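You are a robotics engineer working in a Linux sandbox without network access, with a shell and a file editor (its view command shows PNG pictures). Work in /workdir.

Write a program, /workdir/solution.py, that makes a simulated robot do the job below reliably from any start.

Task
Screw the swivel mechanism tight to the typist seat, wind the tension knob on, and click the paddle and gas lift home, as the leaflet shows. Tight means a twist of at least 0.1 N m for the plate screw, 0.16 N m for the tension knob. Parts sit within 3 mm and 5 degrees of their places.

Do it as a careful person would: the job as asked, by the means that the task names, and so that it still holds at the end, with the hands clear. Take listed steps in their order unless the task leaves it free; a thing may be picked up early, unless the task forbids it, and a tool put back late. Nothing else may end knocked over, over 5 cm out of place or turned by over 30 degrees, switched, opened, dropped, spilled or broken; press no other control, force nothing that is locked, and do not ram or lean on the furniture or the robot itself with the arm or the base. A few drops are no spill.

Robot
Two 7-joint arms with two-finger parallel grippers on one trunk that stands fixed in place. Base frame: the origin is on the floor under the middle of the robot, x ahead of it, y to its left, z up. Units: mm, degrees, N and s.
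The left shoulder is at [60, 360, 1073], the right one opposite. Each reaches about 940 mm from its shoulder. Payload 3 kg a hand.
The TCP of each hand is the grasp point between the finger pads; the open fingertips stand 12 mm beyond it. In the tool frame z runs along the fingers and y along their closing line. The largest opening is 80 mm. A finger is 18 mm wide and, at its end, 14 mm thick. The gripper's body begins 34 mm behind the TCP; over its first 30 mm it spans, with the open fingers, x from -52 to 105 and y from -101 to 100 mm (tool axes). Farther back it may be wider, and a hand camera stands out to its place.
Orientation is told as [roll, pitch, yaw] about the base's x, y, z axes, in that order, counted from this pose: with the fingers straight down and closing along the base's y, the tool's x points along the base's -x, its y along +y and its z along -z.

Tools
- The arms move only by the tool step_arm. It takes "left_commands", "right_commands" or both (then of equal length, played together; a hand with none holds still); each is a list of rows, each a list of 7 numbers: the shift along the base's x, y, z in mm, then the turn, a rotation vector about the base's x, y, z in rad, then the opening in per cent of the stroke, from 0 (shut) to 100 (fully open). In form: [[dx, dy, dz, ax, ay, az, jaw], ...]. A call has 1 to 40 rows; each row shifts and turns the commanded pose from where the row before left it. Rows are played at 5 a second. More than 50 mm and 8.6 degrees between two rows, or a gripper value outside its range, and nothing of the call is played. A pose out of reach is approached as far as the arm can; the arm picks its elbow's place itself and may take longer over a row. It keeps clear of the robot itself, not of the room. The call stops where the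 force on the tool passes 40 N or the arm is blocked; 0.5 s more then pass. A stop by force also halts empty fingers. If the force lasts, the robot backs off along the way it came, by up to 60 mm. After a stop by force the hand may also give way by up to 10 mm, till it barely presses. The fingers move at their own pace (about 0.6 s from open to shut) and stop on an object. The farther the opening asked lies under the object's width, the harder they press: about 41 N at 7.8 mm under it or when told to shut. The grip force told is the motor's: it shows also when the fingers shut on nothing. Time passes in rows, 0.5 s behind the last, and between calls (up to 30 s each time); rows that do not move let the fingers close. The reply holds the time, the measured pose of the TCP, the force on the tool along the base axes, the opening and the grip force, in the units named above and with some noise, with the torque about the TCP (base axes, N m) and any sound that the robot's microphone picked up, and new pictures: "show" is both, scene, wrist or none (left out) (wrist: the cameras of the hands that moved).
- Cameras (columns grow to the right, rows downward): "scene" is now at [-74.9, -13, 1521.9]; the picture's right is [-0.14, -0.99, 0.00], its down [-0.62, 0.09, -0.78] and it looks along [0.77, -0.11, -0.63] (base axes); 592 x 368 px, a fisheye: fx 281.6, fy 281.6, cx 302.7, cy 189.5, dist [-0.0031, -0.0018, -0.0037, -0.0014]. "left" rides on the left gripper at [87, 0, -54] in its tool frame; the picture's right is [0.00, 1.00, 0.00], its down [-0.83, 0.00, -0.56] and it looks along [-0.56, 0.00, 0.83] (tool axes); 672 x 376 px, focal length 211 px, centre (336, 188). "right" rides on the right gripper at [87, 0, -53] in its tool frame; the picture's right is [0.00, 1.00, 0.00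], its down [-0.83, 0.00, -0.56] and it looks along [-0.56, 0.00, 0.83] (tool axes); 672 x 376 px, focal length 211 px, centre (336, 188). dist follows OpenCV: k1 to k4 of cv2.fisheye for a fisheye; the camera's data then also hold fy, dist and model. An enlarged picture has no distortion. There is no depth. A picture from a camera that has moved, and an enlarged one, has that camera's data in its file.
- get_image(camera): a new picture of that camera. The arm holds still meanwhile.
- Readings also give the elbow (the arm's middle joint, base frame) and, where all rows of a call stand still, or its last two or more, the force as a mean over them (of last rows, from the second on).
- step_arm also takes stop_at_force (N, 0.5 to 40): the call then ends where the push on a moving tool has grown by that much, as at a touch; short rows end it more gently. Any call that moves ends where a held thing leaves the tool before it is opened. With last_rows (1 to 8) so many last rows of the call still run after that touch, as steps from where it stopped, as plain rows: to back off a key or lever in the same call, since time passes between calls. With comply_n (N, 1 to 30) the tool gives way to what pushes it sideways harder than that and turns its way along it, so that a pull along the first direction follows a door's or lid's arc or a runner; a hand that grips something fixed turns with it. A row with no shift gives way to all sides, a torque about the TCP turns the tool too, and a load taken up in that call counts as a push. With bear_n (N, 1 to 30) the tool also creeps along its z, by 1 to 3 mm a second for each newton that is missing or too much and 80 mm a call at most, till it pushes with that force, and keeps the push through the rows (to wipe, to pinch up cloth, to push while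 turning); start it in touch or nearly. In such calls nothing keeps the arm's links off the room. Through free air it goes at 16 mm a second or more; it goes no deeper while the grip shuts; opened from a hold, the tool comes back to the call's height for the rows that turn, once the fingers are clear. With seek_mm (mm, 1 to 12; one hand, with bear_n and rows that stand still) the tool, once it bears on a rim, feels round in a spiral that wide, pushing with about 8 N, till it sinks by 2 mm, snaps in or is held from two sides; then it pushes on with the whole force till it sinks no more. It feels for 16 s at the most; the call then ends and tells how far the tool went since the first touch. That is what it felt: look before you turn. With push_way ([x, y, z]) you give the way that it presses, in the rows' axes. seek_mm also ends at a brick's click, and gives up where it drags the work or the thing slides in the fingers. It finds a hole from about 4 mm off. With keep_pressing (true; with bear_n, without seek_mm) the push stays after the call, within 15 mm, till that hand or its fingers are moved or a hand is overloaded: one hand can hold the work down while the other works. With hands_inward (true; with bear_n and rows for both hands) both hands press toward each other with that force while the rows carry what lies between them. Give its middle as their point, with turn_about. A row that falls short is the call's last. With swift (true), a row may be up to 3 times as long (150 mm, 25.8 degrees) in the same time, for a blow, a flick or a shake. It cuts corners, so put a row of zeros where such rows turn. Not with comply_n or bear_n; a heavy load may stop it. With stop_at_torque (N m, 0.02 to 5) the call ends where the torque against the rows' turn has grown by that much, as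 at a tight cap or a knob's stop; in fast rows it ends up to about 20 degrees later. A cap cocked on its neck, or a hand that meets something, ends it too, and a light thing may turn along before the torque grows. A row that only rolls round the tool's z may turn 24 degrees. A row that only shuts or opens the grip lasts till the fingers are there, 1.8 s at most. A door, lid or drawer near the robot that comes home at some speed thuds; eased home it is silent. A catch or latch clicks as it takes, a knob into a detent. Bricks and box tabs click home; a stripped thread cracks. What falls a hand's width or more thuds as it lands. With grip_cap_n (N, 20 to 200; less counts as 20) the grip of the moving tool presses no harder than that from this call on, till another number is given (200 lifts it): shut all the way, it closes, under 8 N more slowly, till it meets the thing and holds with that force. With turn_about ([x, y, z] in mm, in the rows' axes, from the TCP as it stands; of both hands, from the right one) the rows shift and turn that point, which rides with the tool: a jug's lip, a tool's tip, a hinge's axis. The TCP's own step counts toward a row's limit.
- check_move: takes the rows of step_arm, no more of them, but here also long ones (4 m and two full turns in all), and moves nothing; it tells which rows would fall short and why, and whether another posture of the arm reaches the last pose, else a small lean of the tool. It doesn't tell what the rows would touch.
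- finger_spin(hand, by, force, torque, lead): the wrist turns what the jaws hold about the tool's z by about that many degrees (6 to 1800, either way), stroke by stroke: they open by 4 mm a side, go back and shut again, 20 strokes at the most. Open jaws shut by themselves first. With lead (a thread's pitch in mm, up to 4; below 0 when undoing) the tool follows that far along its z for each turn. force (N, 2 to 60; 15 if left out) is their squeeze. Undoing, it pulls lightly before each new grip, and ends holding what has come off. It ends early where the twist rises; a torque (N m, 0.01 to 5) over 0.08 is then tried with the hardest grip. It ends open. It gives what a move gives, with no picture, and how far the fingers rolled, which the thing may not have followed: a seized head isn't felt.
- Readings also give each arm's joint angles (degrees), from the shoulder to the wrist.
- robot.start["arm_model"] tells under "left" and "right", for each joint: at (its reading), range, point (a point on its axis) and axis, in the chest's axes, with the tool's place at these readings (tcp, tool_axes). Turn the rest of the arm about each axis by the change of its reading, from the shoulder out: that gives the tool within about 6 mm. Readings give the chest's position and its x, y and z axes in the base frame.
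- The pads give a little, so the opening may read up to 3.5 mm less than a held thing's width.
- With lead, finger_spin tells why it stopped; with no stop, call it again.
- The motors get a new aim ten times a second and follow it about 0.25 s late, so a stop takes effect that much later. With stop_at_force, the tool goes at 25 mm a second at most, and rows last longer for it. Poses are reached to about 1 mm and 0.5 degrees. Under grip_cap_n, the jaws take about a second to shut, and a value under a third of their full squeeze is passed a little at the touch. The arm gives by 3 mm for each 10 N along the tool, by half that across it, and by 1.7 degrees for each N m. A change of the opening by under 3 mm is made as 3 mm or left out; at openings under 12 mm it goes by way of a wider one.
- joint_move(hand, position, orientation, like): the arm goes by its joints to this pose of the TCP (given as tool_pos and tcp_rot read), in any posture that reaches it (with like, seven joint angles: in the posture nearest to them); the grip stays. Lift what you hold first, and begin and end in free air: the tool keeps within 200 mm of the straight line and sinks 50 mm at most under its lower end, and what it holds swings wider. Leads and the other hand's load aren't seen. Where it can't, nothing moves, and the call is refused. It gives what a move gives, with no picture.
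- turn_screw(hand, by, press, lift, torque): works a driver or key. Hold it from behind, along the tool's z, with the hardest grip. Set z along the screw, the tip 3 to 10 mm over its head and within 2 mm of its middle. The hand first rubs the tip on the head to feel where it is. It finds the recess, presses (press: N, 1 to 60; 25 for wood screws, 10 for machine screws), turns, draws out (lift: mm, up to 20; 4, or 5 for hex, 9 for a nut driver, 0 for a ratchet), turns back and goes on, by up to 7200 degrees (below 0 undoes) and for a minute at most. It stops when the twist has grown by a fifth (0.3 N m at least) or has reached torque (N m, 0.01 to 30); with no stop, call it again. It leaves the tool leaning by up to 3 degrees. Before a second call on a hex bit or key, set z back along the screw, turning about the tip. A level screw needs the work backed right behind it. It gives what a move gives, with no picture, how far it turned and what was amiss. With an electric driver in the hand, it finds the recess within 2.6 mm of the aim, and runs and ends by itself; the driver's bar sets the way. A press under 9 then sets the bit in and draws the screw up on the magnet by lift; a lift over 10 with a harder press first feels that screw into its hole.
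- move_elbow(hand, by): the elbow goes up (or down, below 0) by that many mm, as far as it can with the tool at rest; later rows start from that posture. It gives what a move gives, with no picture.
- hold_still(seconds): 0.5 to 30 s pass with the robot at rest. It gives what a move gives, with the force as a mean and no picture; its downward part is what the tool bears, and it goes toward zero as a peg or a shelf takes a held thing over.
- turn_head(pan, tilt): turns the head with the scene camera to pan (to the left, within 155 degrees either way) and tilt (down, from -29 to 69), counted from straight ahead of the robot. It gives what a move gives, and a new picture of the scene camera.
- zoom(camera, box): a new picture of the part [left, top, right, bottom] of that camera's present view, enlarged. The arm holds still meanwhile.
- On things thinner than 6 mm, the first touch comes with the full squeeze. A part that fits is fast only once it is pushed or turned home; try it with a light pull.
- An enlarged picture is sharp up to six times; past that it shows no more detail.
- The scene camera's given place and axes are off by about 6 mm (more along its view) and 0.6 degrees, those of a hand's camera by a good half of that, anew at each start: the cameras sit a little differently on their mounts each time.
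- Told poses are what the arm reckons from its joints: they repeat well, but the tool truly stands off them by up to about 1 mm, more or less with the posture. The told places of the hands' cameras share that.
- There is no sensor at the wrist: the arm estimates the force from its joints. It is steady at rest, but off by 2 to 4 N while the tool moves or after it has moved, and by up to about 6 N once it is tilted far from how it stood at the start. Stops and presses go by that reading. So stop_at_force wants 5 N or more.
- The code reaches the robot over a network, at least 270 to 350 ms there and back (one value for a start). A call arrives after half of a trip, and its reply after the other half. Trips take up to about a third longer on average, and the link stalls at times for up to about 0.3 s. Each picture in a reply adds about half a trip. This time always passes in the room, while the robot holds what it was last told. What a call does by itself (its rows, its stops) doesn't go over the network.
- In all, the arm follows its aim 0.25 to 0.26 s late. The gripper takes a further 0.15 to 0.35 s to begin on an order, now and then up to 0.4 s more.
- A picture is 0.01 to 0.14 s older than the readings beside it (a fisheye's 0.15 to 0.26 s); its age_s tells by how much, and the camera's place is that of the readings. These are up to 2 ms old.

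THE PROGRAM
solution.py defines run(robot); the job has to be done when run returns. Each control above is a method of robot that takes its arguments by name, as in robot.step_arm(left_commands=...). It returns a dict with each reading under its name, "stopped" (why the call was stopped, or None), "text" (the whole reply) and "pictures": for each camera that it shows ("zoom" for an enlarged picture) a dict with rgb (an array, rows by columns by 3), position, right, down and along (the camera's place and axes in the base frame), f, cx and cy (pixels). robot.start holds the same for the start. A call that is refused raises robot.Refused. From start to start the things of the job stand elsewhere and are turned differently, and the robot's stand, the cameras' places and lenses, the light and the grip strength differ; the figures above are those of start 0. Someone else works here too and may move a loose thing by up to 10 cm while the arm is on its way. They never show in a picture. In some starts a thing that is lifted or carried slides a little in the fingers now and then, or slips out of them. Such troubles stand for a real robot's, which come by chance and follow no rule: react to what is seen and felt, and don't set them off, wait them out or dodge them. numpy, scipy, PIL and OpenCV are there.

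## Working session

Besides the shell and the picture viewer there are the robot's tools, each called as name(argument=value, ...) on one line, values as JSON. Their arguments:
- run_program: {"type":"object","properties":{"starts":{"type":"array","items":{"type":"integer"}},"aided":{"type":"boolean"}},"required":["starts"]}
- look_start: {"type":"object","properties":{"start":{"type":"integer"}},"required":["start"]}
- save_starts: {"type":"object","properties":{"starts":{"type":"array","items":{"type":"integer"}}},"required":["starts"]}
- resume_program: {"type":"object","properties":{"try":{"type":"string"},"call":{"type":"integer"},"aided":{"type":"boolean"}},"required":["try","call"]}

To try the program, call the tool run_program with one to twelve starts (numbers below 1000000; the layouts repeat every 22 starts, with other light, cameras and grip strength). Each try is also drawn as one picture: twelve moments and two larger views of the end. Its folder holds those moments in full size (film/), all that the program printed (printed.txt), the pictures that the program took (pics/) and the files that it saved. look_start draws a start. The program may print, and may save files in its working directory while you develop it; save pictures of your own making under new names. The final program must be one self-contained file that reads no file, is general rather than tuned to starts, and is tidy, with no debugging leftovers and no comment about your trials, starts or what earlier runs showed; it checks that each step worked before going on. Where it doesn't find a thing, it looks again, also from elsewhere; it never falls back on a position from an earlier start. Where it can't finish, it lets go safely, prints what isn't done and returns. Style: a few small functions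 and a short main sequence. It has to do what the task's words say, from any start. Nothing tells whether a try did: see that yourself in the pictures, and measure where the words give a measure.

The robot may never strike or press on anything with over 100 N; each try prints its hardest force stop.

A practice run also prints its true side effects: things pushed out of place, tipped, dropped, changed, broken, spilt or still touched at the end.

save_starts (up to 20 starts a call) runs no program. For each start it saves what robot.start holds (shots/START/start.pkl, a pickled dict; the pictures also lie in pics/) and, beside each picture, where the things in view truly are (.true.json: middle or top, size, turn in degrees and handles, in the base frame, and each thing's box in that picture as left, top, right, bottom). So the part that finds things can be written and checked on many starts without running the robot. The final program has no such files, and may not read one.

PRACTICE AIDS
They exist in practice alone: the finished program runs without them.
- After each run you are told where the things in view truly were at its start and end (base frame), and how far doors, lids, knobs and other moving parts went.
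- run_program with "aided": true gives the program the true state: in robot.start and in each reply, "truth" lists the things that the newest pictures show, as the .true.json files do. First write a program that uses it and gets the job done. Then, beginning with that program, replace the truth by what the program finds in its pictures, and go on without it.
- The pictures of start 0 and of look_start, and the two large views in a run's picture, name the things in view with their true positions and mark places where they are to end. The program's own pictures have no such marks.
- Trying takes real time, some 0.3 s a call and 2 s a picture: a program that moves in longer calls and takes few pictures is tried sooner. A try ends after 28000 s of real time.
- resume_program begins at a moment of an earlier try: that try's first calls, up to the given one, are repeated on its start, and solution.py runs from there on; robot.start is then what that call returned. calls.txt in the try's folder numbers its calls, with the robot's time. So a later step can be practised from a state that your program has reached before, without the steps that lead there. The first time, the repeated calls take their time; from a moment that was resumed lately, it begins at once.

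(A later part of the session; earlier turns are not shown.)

View /tmp/a.png

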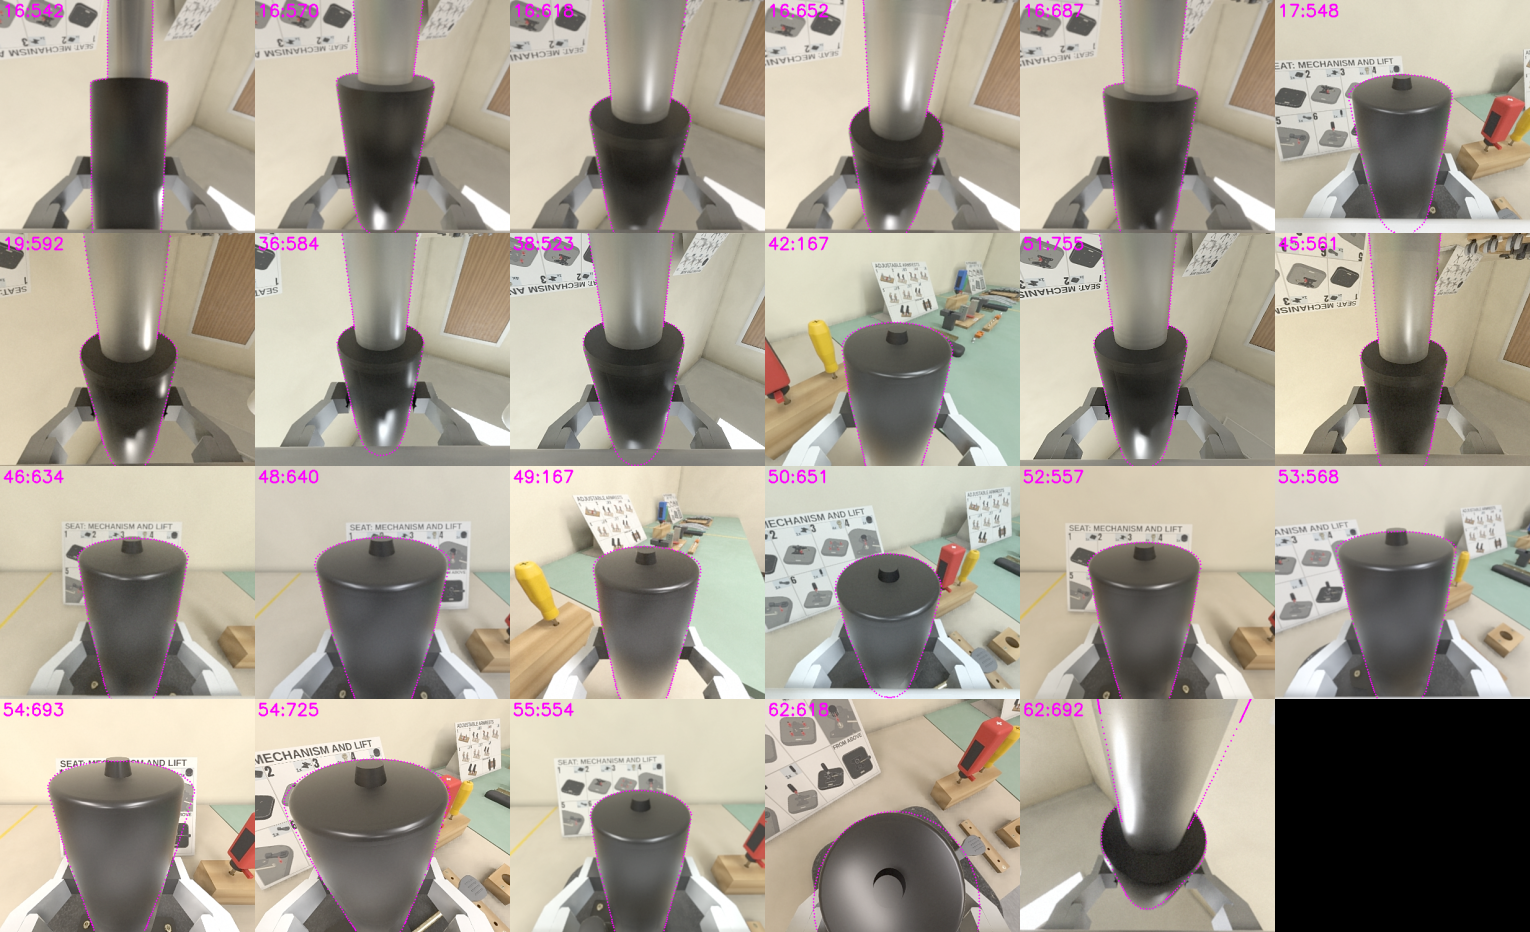

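```bash
cd /workdir; wc -l src/*.py; cat src/a_head.py src/b_parts.py
```

```text
  110 src/a_head.py
   52 src/b_parts.py
  221 src/c_view.py
  186 src/d_arm.py
  184 src/e_scene.py
  282 src/f_find.py
  341 src/g_handle.py
  167 src/h_steps.py
  238 src/i_assemble.py
   95 src/j_finish.py
   62 src/k_main.py
 1938 total
"""Assemble the typist seat as the leaflet shows: mechanism, four screws, knob, paddle, gas lift.

Lengths are in mm, angles in degrees and forces in N. A pose is a 4 x 4 matrix in the base frame.
"""
from collections import namedtuple
from contextlib import suppress
from itertools import chain, islice, product

import cv2
import numpy as np
from scipy.optimize import least_squares
from scipy.spatial.transform import Rotation


class Trouble(Exception):
    """A step did not come out as it should."""


class OutOfReach(Trouble):
    """The joints of an arm did not allow a move."""


# ---------------------------------------------------------------- geometry

UP = np.array([0, 0, 1.0])


def shift(x=0.0, y=0.0, z=0.0):
    pose = np.eye(4)
    pose[:3, 3] = x, y, z
    return pose


def turn(axes, *angles):
    pose = np.eye(4)
    pose[:3, :3] = Rotation.from_euler(axes, angles if len(angles) > 1 else angles[0], degrees=True).as_matrix()
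    return pose


def level(x, y, z, yaw=0.0):
    return shift(x, y, z) @ turn('z', yaw)


def nudge(x):
    """The pose of a shift x[:3] and a rotation vector x[3:]."""
    pose = shift(*x[:3])
    pose[:3, :3] = Rotation.from_rotvec(x[3:], degrees=True).as_matrix()
    return pose


def apply(pose, points):
    return np.asarray(points, float) @ pose[:3, :3].T + pose[:3, 3]


def at(pose):
    return pose[:3, 3].copy()


def inverse(pose):
    return np.linalg.inv(pose)


def length(vector):
    return np.linalg.norm(vector, axis=-1)


def apart(first, second, points):
    """How far the points move at the most from one pose to the other."""
    return length(apply(first, points) - apply(second, points)).max()


def bearing(vector):
    return np.degrees(np.arctan2(vector[1], vector[0]))


def yaw_of(pose):
    return bearing(pose[:3, 0])


def wrap(angle):
    return (angle + 180) % 360 - 180


def spun(pose, yaw):
    """The pose, turned about the upright through its origin."""
    return level(*at(pose), yaw) @ shift(*-at(pose)) @ pose


def hand_at(point, yaw, lean=0.0, roll=0.0):
    """The tool over a point, its camera toward yaw; it leans to the camera's side and rolls to a finger's."""
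    return level(*point, yaw) @ turn('YX', lean, roll + 180)


def ring(radius, z, x=0.0, y=0.0, count=32):
    angle = np.linspace(0, 2 * np.pi, count, endpoint=False)
    return np.c_[x + radius * np.cos(angle), y + radius * np.sin(angle), np.full(count, z)]


def lathe(*profile, x=0.0, y=0.0):
    return np.vstack([ring(radius, z, x, y) for radius, z in profile])


def prism(half_outline, bottom, top):
    """A convex piece whose outline is mirrored about the y axis."""
    return np.array([(side * x, y, z) for x, y in half_outline for side in (1, -1) for z in (bottom, top)], float)


def box(xs, ys, zs):
    return np.array([(x, y, z) for x in xs for y in ys for z in zs], float)



# ---------------------------------------------------------------- the parts, each in its own frame

# pieces: convex point sets that make up its outline; rests: the ways it lies on a level;
# grain: its finest detail; sure: the share of its outline that a picture has to show;
# faint: the share that is worth a second look, on the bench and on the dark seat
Part = namedtuple('Part', 'name pieces rests grain sure faint', defaults=[None])

# The hands keep MARGIN from all things; the tops of the bench and the seat are drawn that much too low.
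BENCH_HEIGHT, SEAT_HEIGHT, PLATE, MARGIN = 740.0, 55.0, 3.0, 2.0
SEAT = box((-175, 175), (-162, 162), (-SEAT_HEIGHT, -MARGIN))
HOLES = np.array([[-56, -58, 0], [56, -58, 0], [70, 58, 0], [-70, 58, 0]], float)
LABEL = np.array([0, -123, 0.0])
STUD, SOCKET, TAB = np.array([0, -42, 59.0]), np.array([0, 27, 60.0]), np.array([124.8, -1.9, 43.0])
SCREW_TIP, DRIVER_TIP, LIFT_TIP = np.array([0, 0, -14.7]), np.array([0, 0, -220.0]), np.array([0, 0, -116.0])

MECHANISM = Part('mechanism', [prism([(84, 74), (84, 44), (46, 26)], 0, PLATE), prism([(46, 26), (46, -29)], 0, PLATE),
                               prism([(46, -29), (70, -45), (70, -74)], 0, PLATE), prism([(24, 58), (24, -62)], 3, 28),
                               lathe((18.5, 28), (18.5, 60), y=27), box((25, 130), (-5.5, 1.5), (16, 18))],
                 [shift()], 2.0, 0.5, (0.46, 0.3))
SCREW = Part('screw', [lathe((5.25, -2), (5.25, 2), (3.9, 3.1)), lathe((2.1, -14.7), (2.9, -13.7), (2.9, -2))],
             [shift(z=5.2) @ turn('y', 78), shift(z=3.1) @ turn('y', 180)], 0.4, 0.62, (0.56, 0.56))
KNOB = Part('knob', [lathe((19.7, 0), (20.7, 3), (20.7, 23), (19, 27))],
            [shift(), shift(z=20.7) @ turn('x', 90) @ shift(z=-13.5)], 0.6, 0.72, (0.6, 0.36))
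PADDLE = Part('paddle', [prism([(8.7, -10), (8.7, 10)], 0, 20), prism([(8.1, 10), (10.9, 28)], 0, 9),
                         prism([(10.9, 28), (18.7, 44), (21.1, 56), (18.3, 67), (8, 72)], 0, 9)],
              [shift()], 1.2, 0.78, (0.62, 0.5))
LIFT = Part('gas lift', [lathe((12, -116), (13.3, -113), (14, -85), (14, -40)), lathe((24.3, -40), (24.3, 45), (23, 73))],
            [shift(z=25) @ turn('y', 90), shift(z=116), shift(z=79) @ turn('y', 180)], 2.0, 0.5, (0.46, 0.3))
LIFT_SKIN = lathe(*((25 if z > -45 else 14, z) for z in range(-116, 74, 9)))
DRIVER = Part('driver', [box((-21, 21), (-21, 21), (-134, 0)), box((-38, 28), (-6, 6), (-126, -110)),
                         lathe((0.7, -220), (3, -215), (3, -134))], [shift(z=226)], 1.2, 0.5)
BIT = Part('bit', [lathe((0.7, 0), (3, 5), (3, 16))], [], 0.2, 0.42)
KNOB_TRAVEL = 11.5

# How a knob and a paddle may lie after a fall, and how a paddle is set down so that it tips onto its underside.
KNOB_UPSIDE_DOWN, KNOB_ON_SIDE = shift(z=27) @ turn('x', 180), KNOB.rests[1]
PADDLE_UPSIDE_DOWN = shift(y=10) @ turn('x', -10) @ shift(0, -10, 20) @ turn('y', 180)
PADDLE_ON_TIP = turn('x', -70) @ shift(y=-72)
TAB_END = Part('tab', [box((-3.9, 3.9), (-1, 1), (0,))], [], 0.12, 0.5)
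HEAD_TOP, HEAD_RING, RECESS, HEAD_OVER_PLATE, HEAD_SEATED = np.array([0, 0, 3.1]), 4.4, 2.9, 6.0, 1.2

# What is fixed to the bench, counted from the point of the bench under the electric driver.
BENCH = box((-289, 235), (-194, 790), (-40, 0))
FIXTURES = {'bench': box((-289, 600), (-600, 1200), (-40, -MARGIN - 1)), 'rack': box((-34, 34), (-138, 52), (0, 72)),
            'hand driver': box((-18, 18), (-103, -67), (72, 196)),
            'strip': box((-244, -94), (13, 43), (0, 16)), 'block': box((-216, -162), (-109, -35), (0, 34)),
            'leaflet': box((235, 400), (-100, 700), (0, 290)), 'other work': box((-289, 400), (790, 1200), (0, 80))}
SAFE_ON_BENCH = 85.0
LIFT_STAND, RACK_HOLE = np.array([-189, -72, 34.0]), np.array([0, 0, 72.0])
UPRIGHTS = [lathe((12, 28), (12, 58), y=STUD[1]), box((120, 130), (-4, 0), (16, 43))]
```

```bash
cd /workdir; cat src/d_arm.py
```

```text
# ---------------------------------------------------------------- the arms

CAMERA = np.array([[0, -0.829, -0.559, 87], [1, 0, 0, 0], [0, -0.559, 0.829, -54], [0, 0, 0, 1]])
STROKE, FINGERTIP, WRIST_ASIDE, LONGEST_STRETCH = 80.0, 12.5, 88.0, 714.0
PLAIN_POSTURE = [0, -20, 0, 140, 0, 60, 0]
HAND = np.vstack([box((-18, 0, 18), np.linspace(-94, 94, 15), (-34,)), box((-20, 20), (-102, 102), (-45, -75, -105)),
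                  box((-20, 20), (-60, -30, 30, 60), (-65, -100)), box((-52, -36), (-17, 0, 17), (-45, -63, -82)),
                  [(x, y, z) for x, z in ((95, -48), (73, -61), (107, -68), (84, -81), (55, -80)) for y in (-13, 0, 13)],
                  box((35, 62), (-80,), (-106, -145)), box((80,), (-50,), (-106, -145)),
                  *(ring(radius, z, count=12) for radius, z in ((45, -112), (46, -140), (55, -170), (62, -210), (62, -260)))])


def fingers(opening):
    inner = opening / 2
    return np.vstack([box((-9, 0, 9), (-inner - thickness, -inner, inner, inner + thickness), (z,))
                      for z, thickness in ((FINGERTIP, 14), (3, 14), (-6, 16), (-20, 26))])


class Arm:
    """One arm with its gripper and its camera."""

    def __init__(self, robot, side, readings, sounds):
        self.robot, self.side, self.readings, self.sounds = robot, side, readings, sounds
        self.sign = 1 if side == 'left' else -1
        self.shoulder = np.add(readings['chest position'], readings['arm_model'][side]['point'][0])
        self.mount, self.bench = np.eye(4), BENCH_HEIGHT
        self.opening, self.aim = min(self.width, STROKE), self.pose
        self.home, self.load, self.held = hand_at((350, 450 * self.sign, 1150), 180), None, None

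    @property
    def pose(self):
        return shift(*self.readings[self.side + '_tool_pos']) @ turn('xyz', *self.readings[self.side + '_tcp_rot']) \
            @ turn('y', 180)

    @property
    def width(self):
        return self.readings[self.side + '_gripper_width']

    @property
    def force(self):
        return np.array(self.readings[self.side + '_contact_force'])

    @property
    def winding(self):
        """How far the shoulder, the upper arm or the forearm has rolled."""
        return max(map(abs, self.readings[self.side + '_joint angles'][:5:2]))

    def call(self, control, **arguments):
        reply = getattr(self.robot, control)(**arguments)
        self.readings.update(reply)
        self.sounds += [line for line in reply['text'].splitlines() if line.startswith('heard')]
        return reply

    def use(self, control, **arguments):
        """A control that moves this hand by itself."""
        reply = self.call(control, hand=self.side, **arguments)
        self.aim = self.pose
        return reply

    def outward(self, point):
        return bearing(point - self.shoulder)

    def wrist(self, pose):
        """Where the wrist lies when it is turned toward the shoulder."""
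        flange = apply(pose, [0, 0, -207])
        aside = np.cross(pose[:3, 2], np.cross(self.shoulder - flange, pose[:3, 2]))
        return flange + WRIST_ASIDE * aside / length(aside)

    def overreach(self, pose):
        return length(self.wrist(pose) - self.shoulder) - LONGEST_STRETCH

    def split(self, pose):
        """The tool's lean as a rotation vector, and its yaw from the middle of the last joint's range."""
        axis = np.cross([0, 0, -1], pose[:3, 2])
        lean = axis / max(length(axis), 1e-9) * np.degrees(np.arctan2(length(axis), -pose[2, 2]))
        return lean, wrap(yaw_of(nudge(np.r_[0, 0, 0, -lean]) @ pose) - self.outward(at(pose)) - 135 * self.sign)

    def reaches(self, pose):
        """A hand that is nearly level has to point away from the shoulder, or the forearm would lie low."""
        level_inward = pose[2, 2] > -0.6 and abs(wrap(bearing(pose[:3, 2]) - self.outward(at(pose)))) > 70
        return self.overreach(pose) <= 0 and abs(self.split(pose)[1]) <= 150 and not level_inward

    def path(self, start, end, step=40.0, rows=1):
        """Poses along a straight move, one for each row; the hand turns the way that its last joint allows."""
        (lean0, yaw0), (lean1, yaw1) = self.split(start), self.split(end)
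        yaw0, yaw1 = (yaw + self.outward(at(pose)) + 135 * self.sign for yaw, pose in ((yaw0, start), (yaw1, end)))
        if abs(wrap(yaw1 - yaw0)) < 15:
            yaw1 = yaw0 + wrap(yaw1 - yaw0)
        angle = abs(yaw1 - yaw0) + length(lean1 - lean0)
        count = int(np.ceil(max(length(at(end) - at(start)) / step, angle / min(8, step), rows)))
        return [nudge(np.r_[at(start) + s * (at(end) - at(start)), lean0 + s * (lean1 - lean0)])
                @ hand_at((0, 0, 0), yaw0 + s * (yaw1 - yaw0)) for s in np.arange(1, count + 1) / count]

    def drawn_in(self, pose):
        """The pose, moved toward the shoulder as far as the arm's length demands."""
        inward = (self.shoulder - self.wrist(pose)) * [1, 1, 0]
        return shift(*inward / length(inward) * 1.1 * max(self.overreach(pose), 0)) @ pose

    def commands(self, poses):
        poses = [self.aim] + list(poses)
        return {self.side + '_commands': [
            [*map(float, at(b) - at(a)), *map(float, Rotation.from_matrix(b[:3, :3] @ a[:3, :3].T).as_rotvec()),
             float(self.opening / STROKE * 100)] for a, b in zip(poses, poses[1:])]}

    def can_follow(self, poses):
        """Whether the joints allow all of these poses, one after the other."""
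        some = poses[::-1][::len(poses) // 40 + 1][::-1]
        return 'every row is in reach' in self.robot.check_move(**self.commands(some))['text']

    def arrived(self, goal, reply):
        """Keep track of the commanded pose; after a stop or a push it is the measured one."""
        near = not reply['stopped'] and length(at(self.pose) - at(goal)) < 1.2
        self.aim = shift(*0.25 * (at(self.pose) - at(goal))) @ goal if near else self.pose

    def play(self, poses, **options):
        for first in range(0, len(poses), 40):
            part = poses[first:first + 40]
            reply = self.call('step_arm', **self.commands(part), **options)
            self.arrived(part[-1], reply)
            if reply['stopped'] or 'out of reach' in reply['text']:
                break
        return reply

    def follow(self, poses):
        stopped = self.play(poses)['stopped']
        if not stopped and 3 < length(at(self.pose) - at(poses[-1])) < 45:
            stopped = self.play(self.path(self.aim, poses[-1], 8))['stopped']
        if stopped:
            raise Trouble(f'the {self.side} hand was stopped: {stopped}')
        if apart(self.pose, poses[-1], 40 * np.eye(3)) > 8:
            raise OutOfReach(f'the {self.side} hand did not get where it should')

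    def move(self, *goals, step=40.0):
        self.follow([pose for a, b in zip((self.aim,) + goals, goals) for pose in self.path(a, b, step)])

    def unwind(self):
        """Lift the hand into free air and take it home by its joints, into the plain posture."""
        self.play(self.path(self.aim, self.drawn_in(shift(z=max(self.home[2, 3] - self.aim[2, 3], 0)) @ self.aim)))
        for ahead in (0, 120):
            with suppress(self.robot.Refused):
                position = apply(shift(ahead), at(self.home)).tolist()
                self.use('joint_move', position=position, orientation=[0, 0, 0], like=PLAIN_POSTURE)
                return

    def settle(self, goal, tip=(0, 0, 0)):
        """Come down on a pose until the readings show that a point in the tool's frame is over its place."""
        for _ in range(8):
            aim = shift(*(goal - self.pose)[:3, :3] @ tip) @ goal
            self.move(shift(z=2) @ aim, aim, step=3)
            if length((apply(self.pose, tip) - apply(goal, tip))[:2]) <= 0.35:
                break

    def feel(self, goal, force=6, step=1.0):
        """Move slowly; tells whether something was touched on the way."""
        stopped = self.play(self.path(self.aim, goal, step), stop_at_force=force)['stopped']
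        if stopped and 'force' not in stopped:
            raise Trouble(f'the {self.side} hand was stopped: {stopped}')
        return bool(stopped)

    def press(self, force, poses, **options):
        """Push straight down with a force while going through some poses."""
        self.play(poses, bear_n=force, push_way=[0, 0, -1], **options)
        self.aim = self.pose

    def bear(self, force, rows=8, **options):
        self.press(force, [self.aim] * rows, **options)

    def ease(self):
        """Take a push off again."""
        self.bear(2)

    def grip(self, opening):
        self.opening = opening
        self.play([self.aim] * 4)
        return self.width

    def shoot(self, point, half):
        """An enlarged picture that shows so many mm to each side of a point."""
        seen = apply(inverse(self.pose @ CAMERA @ self.mount), point)
        size = np.array([336.0, 188.0])
        reach = size * np.clip(211 * half / max(seen[2], 1) / size[1], 1 / 6, 1)
        middle = np.clip(size + 211 * seen[:2] / max(seen[2], 1), reach, 2 * size - reach)
        reply = self.robot.zoom(camera=self.side, box=[*map(float, middle - reach), *map(float, middle + reach)])
        return View(reply['pictures']['zoom'], self.mount)
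```

```bash
cd /workdir; cat src/g_handle.py
```

```text
# ---------------------------------------------------------------- taking things up and putting them down

# pose: the tool in the part's frame; opening: before the fingers shut; widths: the least and most they then read
Grip = namedtuple('Grip', 'pose opening widths cost')
SHARES = (0, 1, 0.5, 0.25, 0.75)
LEANS = (0, 15, -15, 25, -25, 35, -35, 45, -45)


def low_grip(thing, point, floor, depth, yaw, lean):
    """The tool in the thing's frame, with the point so deep along the fingers and their ends just over the floor."""
    hand = hand_at((0, 0, 0), yaw, lean)
    x, y, _ = apply(thing.pose, point) - apply(hand, [depth * np.clip(lean / 35, -0.7, 0.7), 0, depth])
    return inverse(thing.pose) @ shift(x, y, floor + 0.3 - apply(hand, fingers(0))[:, 2].min()) @ hand


def grips_across(lift, places, width):
    """The ways to take the lying gas lift at places along its axis, where it has a width."""
    ways = product(places, (0, 180), (0, 7, -7, 15, -15, 30, -30), range(-16, 17, 8), (0, 4, 8))
    return [Grip(inverse(lift.pose) @ level(*apply(lift.pose, along * UP), bearing(lift.pose[:3, 2]) + flip)
                 @ turn('XY', 180 + roll, lean) @ shift(z=-rise), width + 14, (width - 5, width + 3),
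                 abs(along - 8) / 2 + abs(lean) / 5 + abs(roll) / 4 + rise / 2) for along, flip, lean, roll, rise in ways]


def grips_from_above(thing, floor):
    """The ways to take a resting thing; a screw may have to be taken askew or from the plate, but has to lie."""
    part, yaw = thing.part, yaw_of(thing.pose)
    if part is SCREW and thing.pose[2, 2] < -0.9:
        return []
    if part is SCREW:
        rises = (0, PLATE + MARGIN) if floor > BENCH_HEIGHT + SEAT_HEIGHT / 2 else (0,)
        return [Grip(low_grip(thing, [0, 0, -min(abs(off), 50) / 12], floor + rise, 8.5, yaw + off + flip, lean),
                     22 + abs(off) / 12, (4, 20), abs(off) / 2 + abs(lean) / 8 + 3 * rise)
                for off, flip, lean, rise in product(range(-85, 91, 5), (0, 180), range(-45, 41, 5), rises)]
    if part is KNOB and abs(thing.pose[2, 2]) < 0.9:
        return grips_to_tumble(thing, floor, LEANS)
    if part is KNOB:
        return [Grip(low_grip(thing, [0, 0, 0], floor + rise, depth, side, lean), 58, (36, 44), abs(lean) / 2 + depth)
                for side, lean, (rise, depth) in product(range(0, 360, 20), LEANS + (-55,), ((3, 0), (12, 8)))]
    if part is PADDLE:
        holds = ((0, 17, 90, 2), (0, 20, 0, 13), (56, 42, 90, 1))
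        return [Grip(low_grip(thing, [0, y, 0], floor + rise, 3, yaw + side + flip, lean), width + 16,
                     (width - 4, width + 4), abs(lean) / 3 + rise + y / 5)
                for (y, width, side, rise), flip, lean in product(holds, (0, 180), LEANS)]
    if part is MECHANISM:
        return [Grip(hand_at(SOCKET - [0, 0, 12], side, lean), 66, (33, 40), abs(lean) / 2 - abs(side % 180 - 90) / 6)
                for side, lean in product(range(0, 360, 15), LEANS[:5])]
    if thing.pose[2, 2] > 0.9:
        return [Grip(hand_at((0, 0, 62 + abs(lean) / 10), side, lean), 72, (44, 52), abs(lean) / 2)
                for side, lean in product(range(0, 360, 20), LEANS[:5])]
    if thing.pose[2, 2] < -0.9:
        return [Grip(hand_at((0, 0, 0), side, lean), 72, (46, 52), 0)
                for side, lean in product(range(0, 360, 20), (90, -90))]
    return grips_across(thing, (8, -2, 18), 50)


def grips_to_tumble(thing, floor, leans=(35, -45, -55)):
    """The ways to take a knob or a paddle across its x axis, with the hand leaning far."""
    width, heights = (40, (8, 13.5, 19)) if thing.part is KNOB else (17, (4, 8))
    return [Grip(inverse(thing.pose) @ hand_at(apply(thing.pose, height * UP), yaw_of(thing.pose) + side, lean),
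                 width + 16, (width - 4, width + 4), abs(lean) / 10 + abs(height - 13) / 5)
            for height, side, lean in product(heights, (90, -90), leans)]


def ease(scene, arm, thing, pose, opening):
    """How well the hand can work at a pose: by the room around it and by the ranges of the arm."""
    around = scene.walls(thing, at(pose))
    return -max(15 - room(around, arm, pose, opening), 0) ** 2 / 8 - max(abs(arm.split(pose)[1]) - 60, 0) / 20 \
        - max(arm.overreach(pose) + 30, 0) / 5


def choose(scene, arm, thing, grips, goals, *but):
    """The best grip, and the best goal for it, that leave the hand free at both ends; or None."""
    here, there = scene.solids(*but), scene.solids(thing)
    grips = sorted((grip._replace(cost=grip.cost + scene.whim()) for grip in grips), key=lambda grip: grip.cost)
    grips = islice((grip for grip in grips if free(here, arm, thing.pose @ grip.pose, grip.opening)), 40)
    for grip in sorted(grips, key=lambda grip: grip.cost - ease(scene, arm, thing, thing.pose @ grip.pose, grip.opening)):
        fits = [(ease(scene, arm, thing, goal @ grip.pose, grip.opening) - cost, goal)
                for goal, cost in goals if free(there, arm, goal @ grip.pose, grip.opening)]
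        for _, goal in sorted(fits, key=lambda fit: -fit[0])[:6]:
            if can_visit(scene, arm, thing.pose @ grip.pose, goal @ grip.pose):
                return grip, goal
    return None


def close_on(arm, thing, grip):
    """Come down on the thing from behind the grip, and grip it; for a screw the fingers feel for the floor."""
    hand = shift(z=3 * (thing.part is SCREW)) @ thing.pose @ grip.pose
    if arm.feel(hand, force=12, step=4) and length(at(arm.pose) - at(hand)) > 15 * (thing.part is MECHANISM):
        raise Trouble(f'the fingers met something beside the {thing.part.name}')
    if thing.part is SCREW:
        arm.feel(shift(z=-6) @ hand)
    if not grip.widths[0] < arm.grip(0) < grip.widths[1]:
        raise Trouble(f'the fingers missed the {thing.part.name}')
    arm.load, arm.held = thing, inverse(grip.pose)
    arm.move(shift(z=4) @ arm.aim, step=4)


def take(scene, arm, thing, grip):
    """Look at the thing once more from just behind the grip, or from above if it is hidden there; take it up."""
    part, was, arm.opening = thing.part, thing.pose, grip.opening
    travel(scene, arm, backed(was @ grip.pose))
    view = arm.shoot(at(was), extent(part) + 10)
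    seen = match_shape(view, part, spins(part, was, 6), min(extent(part) / 4, 16))
    if seen and seen[0][0] > 0.77 * faint(scene, thing, at(was)):
        thing.pose = refined(view, part, seen[0][1])
    elif inspect(scene, arm, thing, at(was)) and apart(thing.pose, was, np.vstack(part.pieces)) < 6:
        travel(scene, arm, backed(thing.pose @ grip.pose))
    else:
        raise Trouble(f'the {part.name} is no longer where it was')
    close_on(arm, thing, grip)
    arm.move(backed(arm.aim), step=8)


def let_go(arm, opening):
    """Open the fingers and draw them back."""
    if arm.load:
        arm.load.pose, arm.load = arm.pose @ arm.held, None
    arm.grip(opening)
    arm.move(backed(arm.aim), step=10)


def sight(scene, arm, hand, mark, pose):
    """Come over a pose of the hand and look at a mark under it, if need be past the load; gives where the mark is."""
    for rise, aside in ((40, 0), (40, 45), (40, -45), (70, 0), (25, 0)):
        travel(scene, arm, arm.drawn_in(shift(z=rise) @ hand @ shift(y=aside)))
        point = shape_in(arm.shoot(at(pose), extent(mark) + 12), mark, pose, 8)
        if point is not None:
            if aside:
                travel(scene, arm, arm.drawn_in(shift(z=rise) @ hand))
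            return point
    raise Trouble(f'the place for the {arm.load.part.name} was not seen')


def mate(arm, hand, tip, least, most, widths):
    """Lower the load from the pose at which its tip meets a hole or a pin; if it lands on the rim, it feels around."""
    arm.settle(shift(z=7) @ hand, apply(arm.held, tip))
    arm.feel(shift(z=-most) @ hand)
    for width in widths:
        if hand[2, 3] - arm.pose[2, 3] < least:
            arm.bear(8, seek_mm=width)
            arm.ease()
    if hand[2, 3] - arm.pose[2, 3] < least:
        raise Trouble(f'the {arm.load.part.name} did not go into its place')


def put(scene, arm, goal):
    """Set the load down at a pose and let it go; gives the pose of the hand as it opened."""
    thing, hand = arm.load, goal @ inverse(arm.held)
    travel(scene, arm, shift(z=6) @ backed(hand))
    if not arm.feel(shift(z=8) @ hand, force=8, step=5):
        arm.settle(shift(z=5) @ hand)
        arm.feel(shift(z=0.8) @ hand, force=8, step=2)
    hand = arm.pose
    let_go(arm, arm.width + 14)
    thing.pose = goal
    return hand


def pick(scene, arm, thing, goals, grips=grips_from_above):
    """Take a resting thing up for one of the goals, each a pose with its cost; gives that goal, or None."""
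    choice = choose(scene, arm, thing, grips(thing, scene.floor(arm, at(thing.pose))[2]), goals)
    if choice is None:
        return None
    take(scene, arm, thing, choice[0])
    return choice[1]


def carry(scene, arm, thing, goals):
    """Move a resting thing to one of the goals; tells whether the hand found a way."""
    goal = pick(scene, arm, thing, goals)
    if goal is not None:
        put(scene, arm, goal)
    return goal is not None


def turns_at(pose):
    return [(spun(pose, yaw), 0) for yaw in range(0, 360, 15)]


def resting_places(scene, arm, thing, keep_off=(), rest=None):
    """Poses at which the thing can rest with room around it, each with its cost; the nearest come first."""
    rest = shift(*-at(thing.pose)[:2], -thing.points()[:, 2].min()) @ thing.pose if rest is None else rest
    spare, points = 25 if thing.part is MECHANISM else 10, cloud(thing.part)
    for step in sorted(product(range(-400, 401, 20), repeat=2), key=lambda step: np.hypot(*step)):
        spot = scene.floor(arm, at(thing.pose)[:2] + step)
        on_seat, on_bench = scene.inside(spot)
        if on_seat > extent(thing.part) + 15 or (on_seat < 0 and on_bench > np.clip(extent(thing.part), 35, 85)):
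            solids = scene.walls(thing, spot) + list(keep_off)
            poses = (level(*spot, yaw) @ rest for yaw in range(0, 360, 15 if thing.part is LIFT else 45))
            yield from ((pose, np.hypot(*step) / 20) for pose in poses if gap(solids, apply(pose, points)).min() > spare)


def takeable(scene, arm, thing, *but):
    """Whether some grip on a resting thing is free, if some of the things around it were away."""
    solids = scene.solids(*but)
    return any(free(solids, arm, thing.pose @ grip.pose, grip.opening)
               for grip in grips_from_above(thing, scene.floor(arm, at(thing.pose))[2]))


def ways_to_take(scene, arm, pose):
    """How many of the plainer grips are free on the gas lift, if it lay at a pose."""
    solids = scene.solids(scene.lift)
    return sum(free(solids, arm, pose @ grip.pose, grip.opening) for grip in grips_across(scene.lift, (8, 18), 50)[::7])


def pulls_into_open(scene, arm, thing):
    """The straight pulls that a thing has room for, the best first; the gas lift only slides lengthwise."""
    points, walls, pulls, edge = thing.points(), scene.walls(thing), ring(35, 0, count=16), 20
    if thing.part is LIFT:
        points = apply(thing.pose, LIFT_SKIN) + 7 * UP
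        pulls, edge = np.outer(np.r_[-160:0:20, 20:161:20], thing.pose[:3, 2] * [1, 1, 0]), 35
    least, costs = min(gap(walls, points).min(), 2) - 1, []
    for pull in pulls:
        end = shift(*pull) @ thing.pose
        if max(scene.inside(at(end))) > edge and all(gap(walls, points + share * pull).min() > least for share in SHARES):
            if thing.part is not LIFT:
                costs += [(max(length(at(end) - arm.shoulder) - 800, 0) - min(gap(walls, points + pull).min(), 25), pull)]
            elif ways := ways_to_take(scene, arm, end):
                costs += [(length(pull) / 20 - 3 * min(ways, 5), pull)]
    return [pull for _, pull in sorted(costs, key=lambda each: each[0] + scene.whim())]


def drag(scene, arm, thing):
    """Press shut fingers on a thing that no grip can take where it lies, and draw it nearer and into the open."""
    points, solids = thing.points(), scene.solids(thing)
    top = points[points[:, 2] > points[:, 2].max() - 1.5].mean(0)
    offsets = np.outer((0, -20, 20, -33, 33), thing.pose[:3, 2]) if thing.part is LIFT else \
        np.r_[[[0, 0, 0]], ring(13 if thing.part is KNOB else 5, 0, count=8)]
    for pull, lean, offset, yaw in product(pulls_into_open(scene, arm, thing)[:4], LEANS, offsets, range(0, 360, 15)):
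        ends = apply(hand_at((0, 0, 0), yaw, lean), fingers(0))
        hand = hand_at(top + offset - ends[ends[:, 2] < ends[:, 2].min() + 0.5].mean(0), yaw, lean)
        if all(free(solids, arm, shift(*share * pull) @ hand, 0) for share in SHARES):
            arm.opening = 0
            travel(scene, arm, backed(hand))
            arm.move(arm.drawn_in(shift(z=8) @ hand), step=8)
            if arm.feel(shift(z=-6) @ hand):
                arm.press(8, arm.path(arm.aim, shift(*pull) @ arm.aim, 4))
                thing.pose = shift(*pull) @ thing.pose
            let_go(arm, 0)
            return True
    return False


def drag_by_rod(scene, arm, lift):
    """Draw the lying gas lift, by the end of its rod, to where the fingers get round its middle."""
    walls, end, goals = scene.walls(lift), shift(*apply(lift.pose, LIFT_TIP + 10 * UP)), []
    for move in product(range(-60, 61, 20), range(-60, 61, 20), [0], range(-30, 31, 10)):
        poses = [end @ level(*share * np.array(move)) @ inverse(end) @ lift.pose for share in (0.3, 0.6, 1)]
        if min(scene.inside(point)[1] for point in apply(poses[-1], [-30 * UP, 50 * UP])) > 20 \
                and all(gap(walls, apply(pose, LIFT_SKIN) + 7 * UP).min() > 1 for pose in poses):
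            if ways := ways_to_take(scene, arm, poses[-1]):
                goals.append((poses[-1], length(move) / 20 - min(ways, 20)))
    choice = choose(scene, arm, lift, grips_across(lift, (-75, -95, -104, -111), 27), goals)
    if choice is not None:
        grip, goal = choice
        arm.opening = grip.opening
        travel(scene, arm, backed(lift.pose @ grip.pose))
        close_on(arm, lift, grip)
        arm.move(shift(z=10) @ arm.aim, *(shift(z=rise) @ goal @ grip.pose for rise in (14, 3)), step=3)
        let_go(arm, grip.opening)
    return choice is not None


def draw_out(scene, arm, thing):
    """Tells whether the hand found a way to draw a thing into the open."""
    return drag(scene, arm, thing) or (thing.part is LIFT and drag_by_rod(scene, arm, thing))


def fetch(scene, thing, goals, grips=grips_from_above):
    """Take a thing up for one of the goals; if no hand can, it is first put where one can. Gives arm and goal."""
    for _ in range(5):
        near = scene.nearer(at(thing.pose))
        find(scene, near, thing)
        for arm in (near, scene.other(near)):
            goal = pick(scene, arm, thing, goals, grips)
            if goal is not None:
                return arm, goal
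        plain = sorted(grips(thing, scene.floor(near, at(thing.pose))[2]), key=lambda grip: grip.cost)
        solids = scene.solids(thing)
        useful = [(arm, grip) for arm, grip in product(scene.arms, plain[:20])
                  if any(free(solids, arm, goal @ grip.pose, grip.opening) for goal, _ in goals)]
        handy = ((place, cost) for place, cost in resting_places(scene, near, thing)
                 if cost > 0 and any(free(solids, arm, place @ grip.pose, grip.opening + 10) for arm, grip in useful))
        if not carry(scene, near, thing, list(islice(handy, 0, 240, 3))) and not draw_out(scene, near, thing):
            break
    raise Trouble(f'no hand finds a way to bring the {thing.part.name} to its place')


def turn_up(scene, thing):
    """Set a knob or a paddle the right way up if a fall has left it otherwise; the knob goes a quarter at a time."""
    for _ in range(7):
        near = scene.nearer(at(thing.pose))
        find(scene, near, thing)
        if thing.pose[2, 2] > 0.9:
            return
        rest = PADDLE_ON_TIP if thing.part is PADDLE else KNOB_ON_SIDE if thing.pose[2, 2] < -0.9 else shift()
        places = list(islice(resting_places(scene, near, thing, rest=rest), 0, 2000, 11))
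        put(scene, *fetch(scene, thing, places, grips_to_tumble))
    raise Trouble(f'the {thing.part.name} could not be turned the right way up')


def check_hold(arm):
    """See how the gas lift has turned and slid between the fingers that hold it across."""
    def place(x):
        return arm.pose @ shift(0, x[4], x[2]) @ turn('yz', x[0], x[3]) @ arm.held @ shift(z=x[1])
    view = arm.shoot(at(arm.pose), 400)
    rough = product(range(-16, 17, 2), range(-16, 17, 2), range(-4, 5, 2), (-2, 0, 2), [0])
    arm.held = inverse(arm.pose) @ darkest(view, map(place, rough))
    arm.held = inverse(arm.pose) @ fit_outline(view, LIFT.pieces, place, [0.02, 0.1, 0.1, 0.1, 1], (3, 3, 1.5, 1))


def sink_lift(scene, mouth):
    """Stand the gas lift upright with its rod in the hole at a point."""
    arm, goal = fetch(scene, scene.lift, turns_at(shift(*mouth - LIFT_TIP - 30 * UP)))
    travel(scene, arm, shift(z=55) @ goal @ inverse(arm.held))
    if abs(arm.held[2, 2]) < 0.7:
        check_hold(arm)
    hand = shift(z=30) @ goal @ inverse(arm.held)
    mate(arm, hand, LIFT_TIP, 12, 18, (7, 12))
    arm.bear(10, rows=15)
    arm.ease()
    if hand[2, 3] - arm.pose[2, 3] > 48:
        raise Trouble('the gas lift went down beside its hole')
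    let_go(arm, 72)


def set_aside(scene, thing, *keep_off):
    """Move a thing that is in the way to the nearest free place on the bench, or at least to where it can be taken."""
    arm = scene.nearer(at(thing.pose))
    find(scene, arm, thing)
    keep_off += (solid(scene.seat, SEAT * [1, 1, -1] - [0, 0, 9]),)
    if carry(scene, arm, thing, list(islice(resting_places(scene, arm, thing, keep_off), 0, 600, 5))):
        return
    if thing.part is LIFT and takeable(scene, arm, thing):
        sink_lift(scene, apply(scene.station, LIFT_STAND))
    elif draw_out(scene, arm, thing):
        find(scene, arm, thing)
    else:
        raise Trouble(f'no free place for the {thing.part.name}')
```

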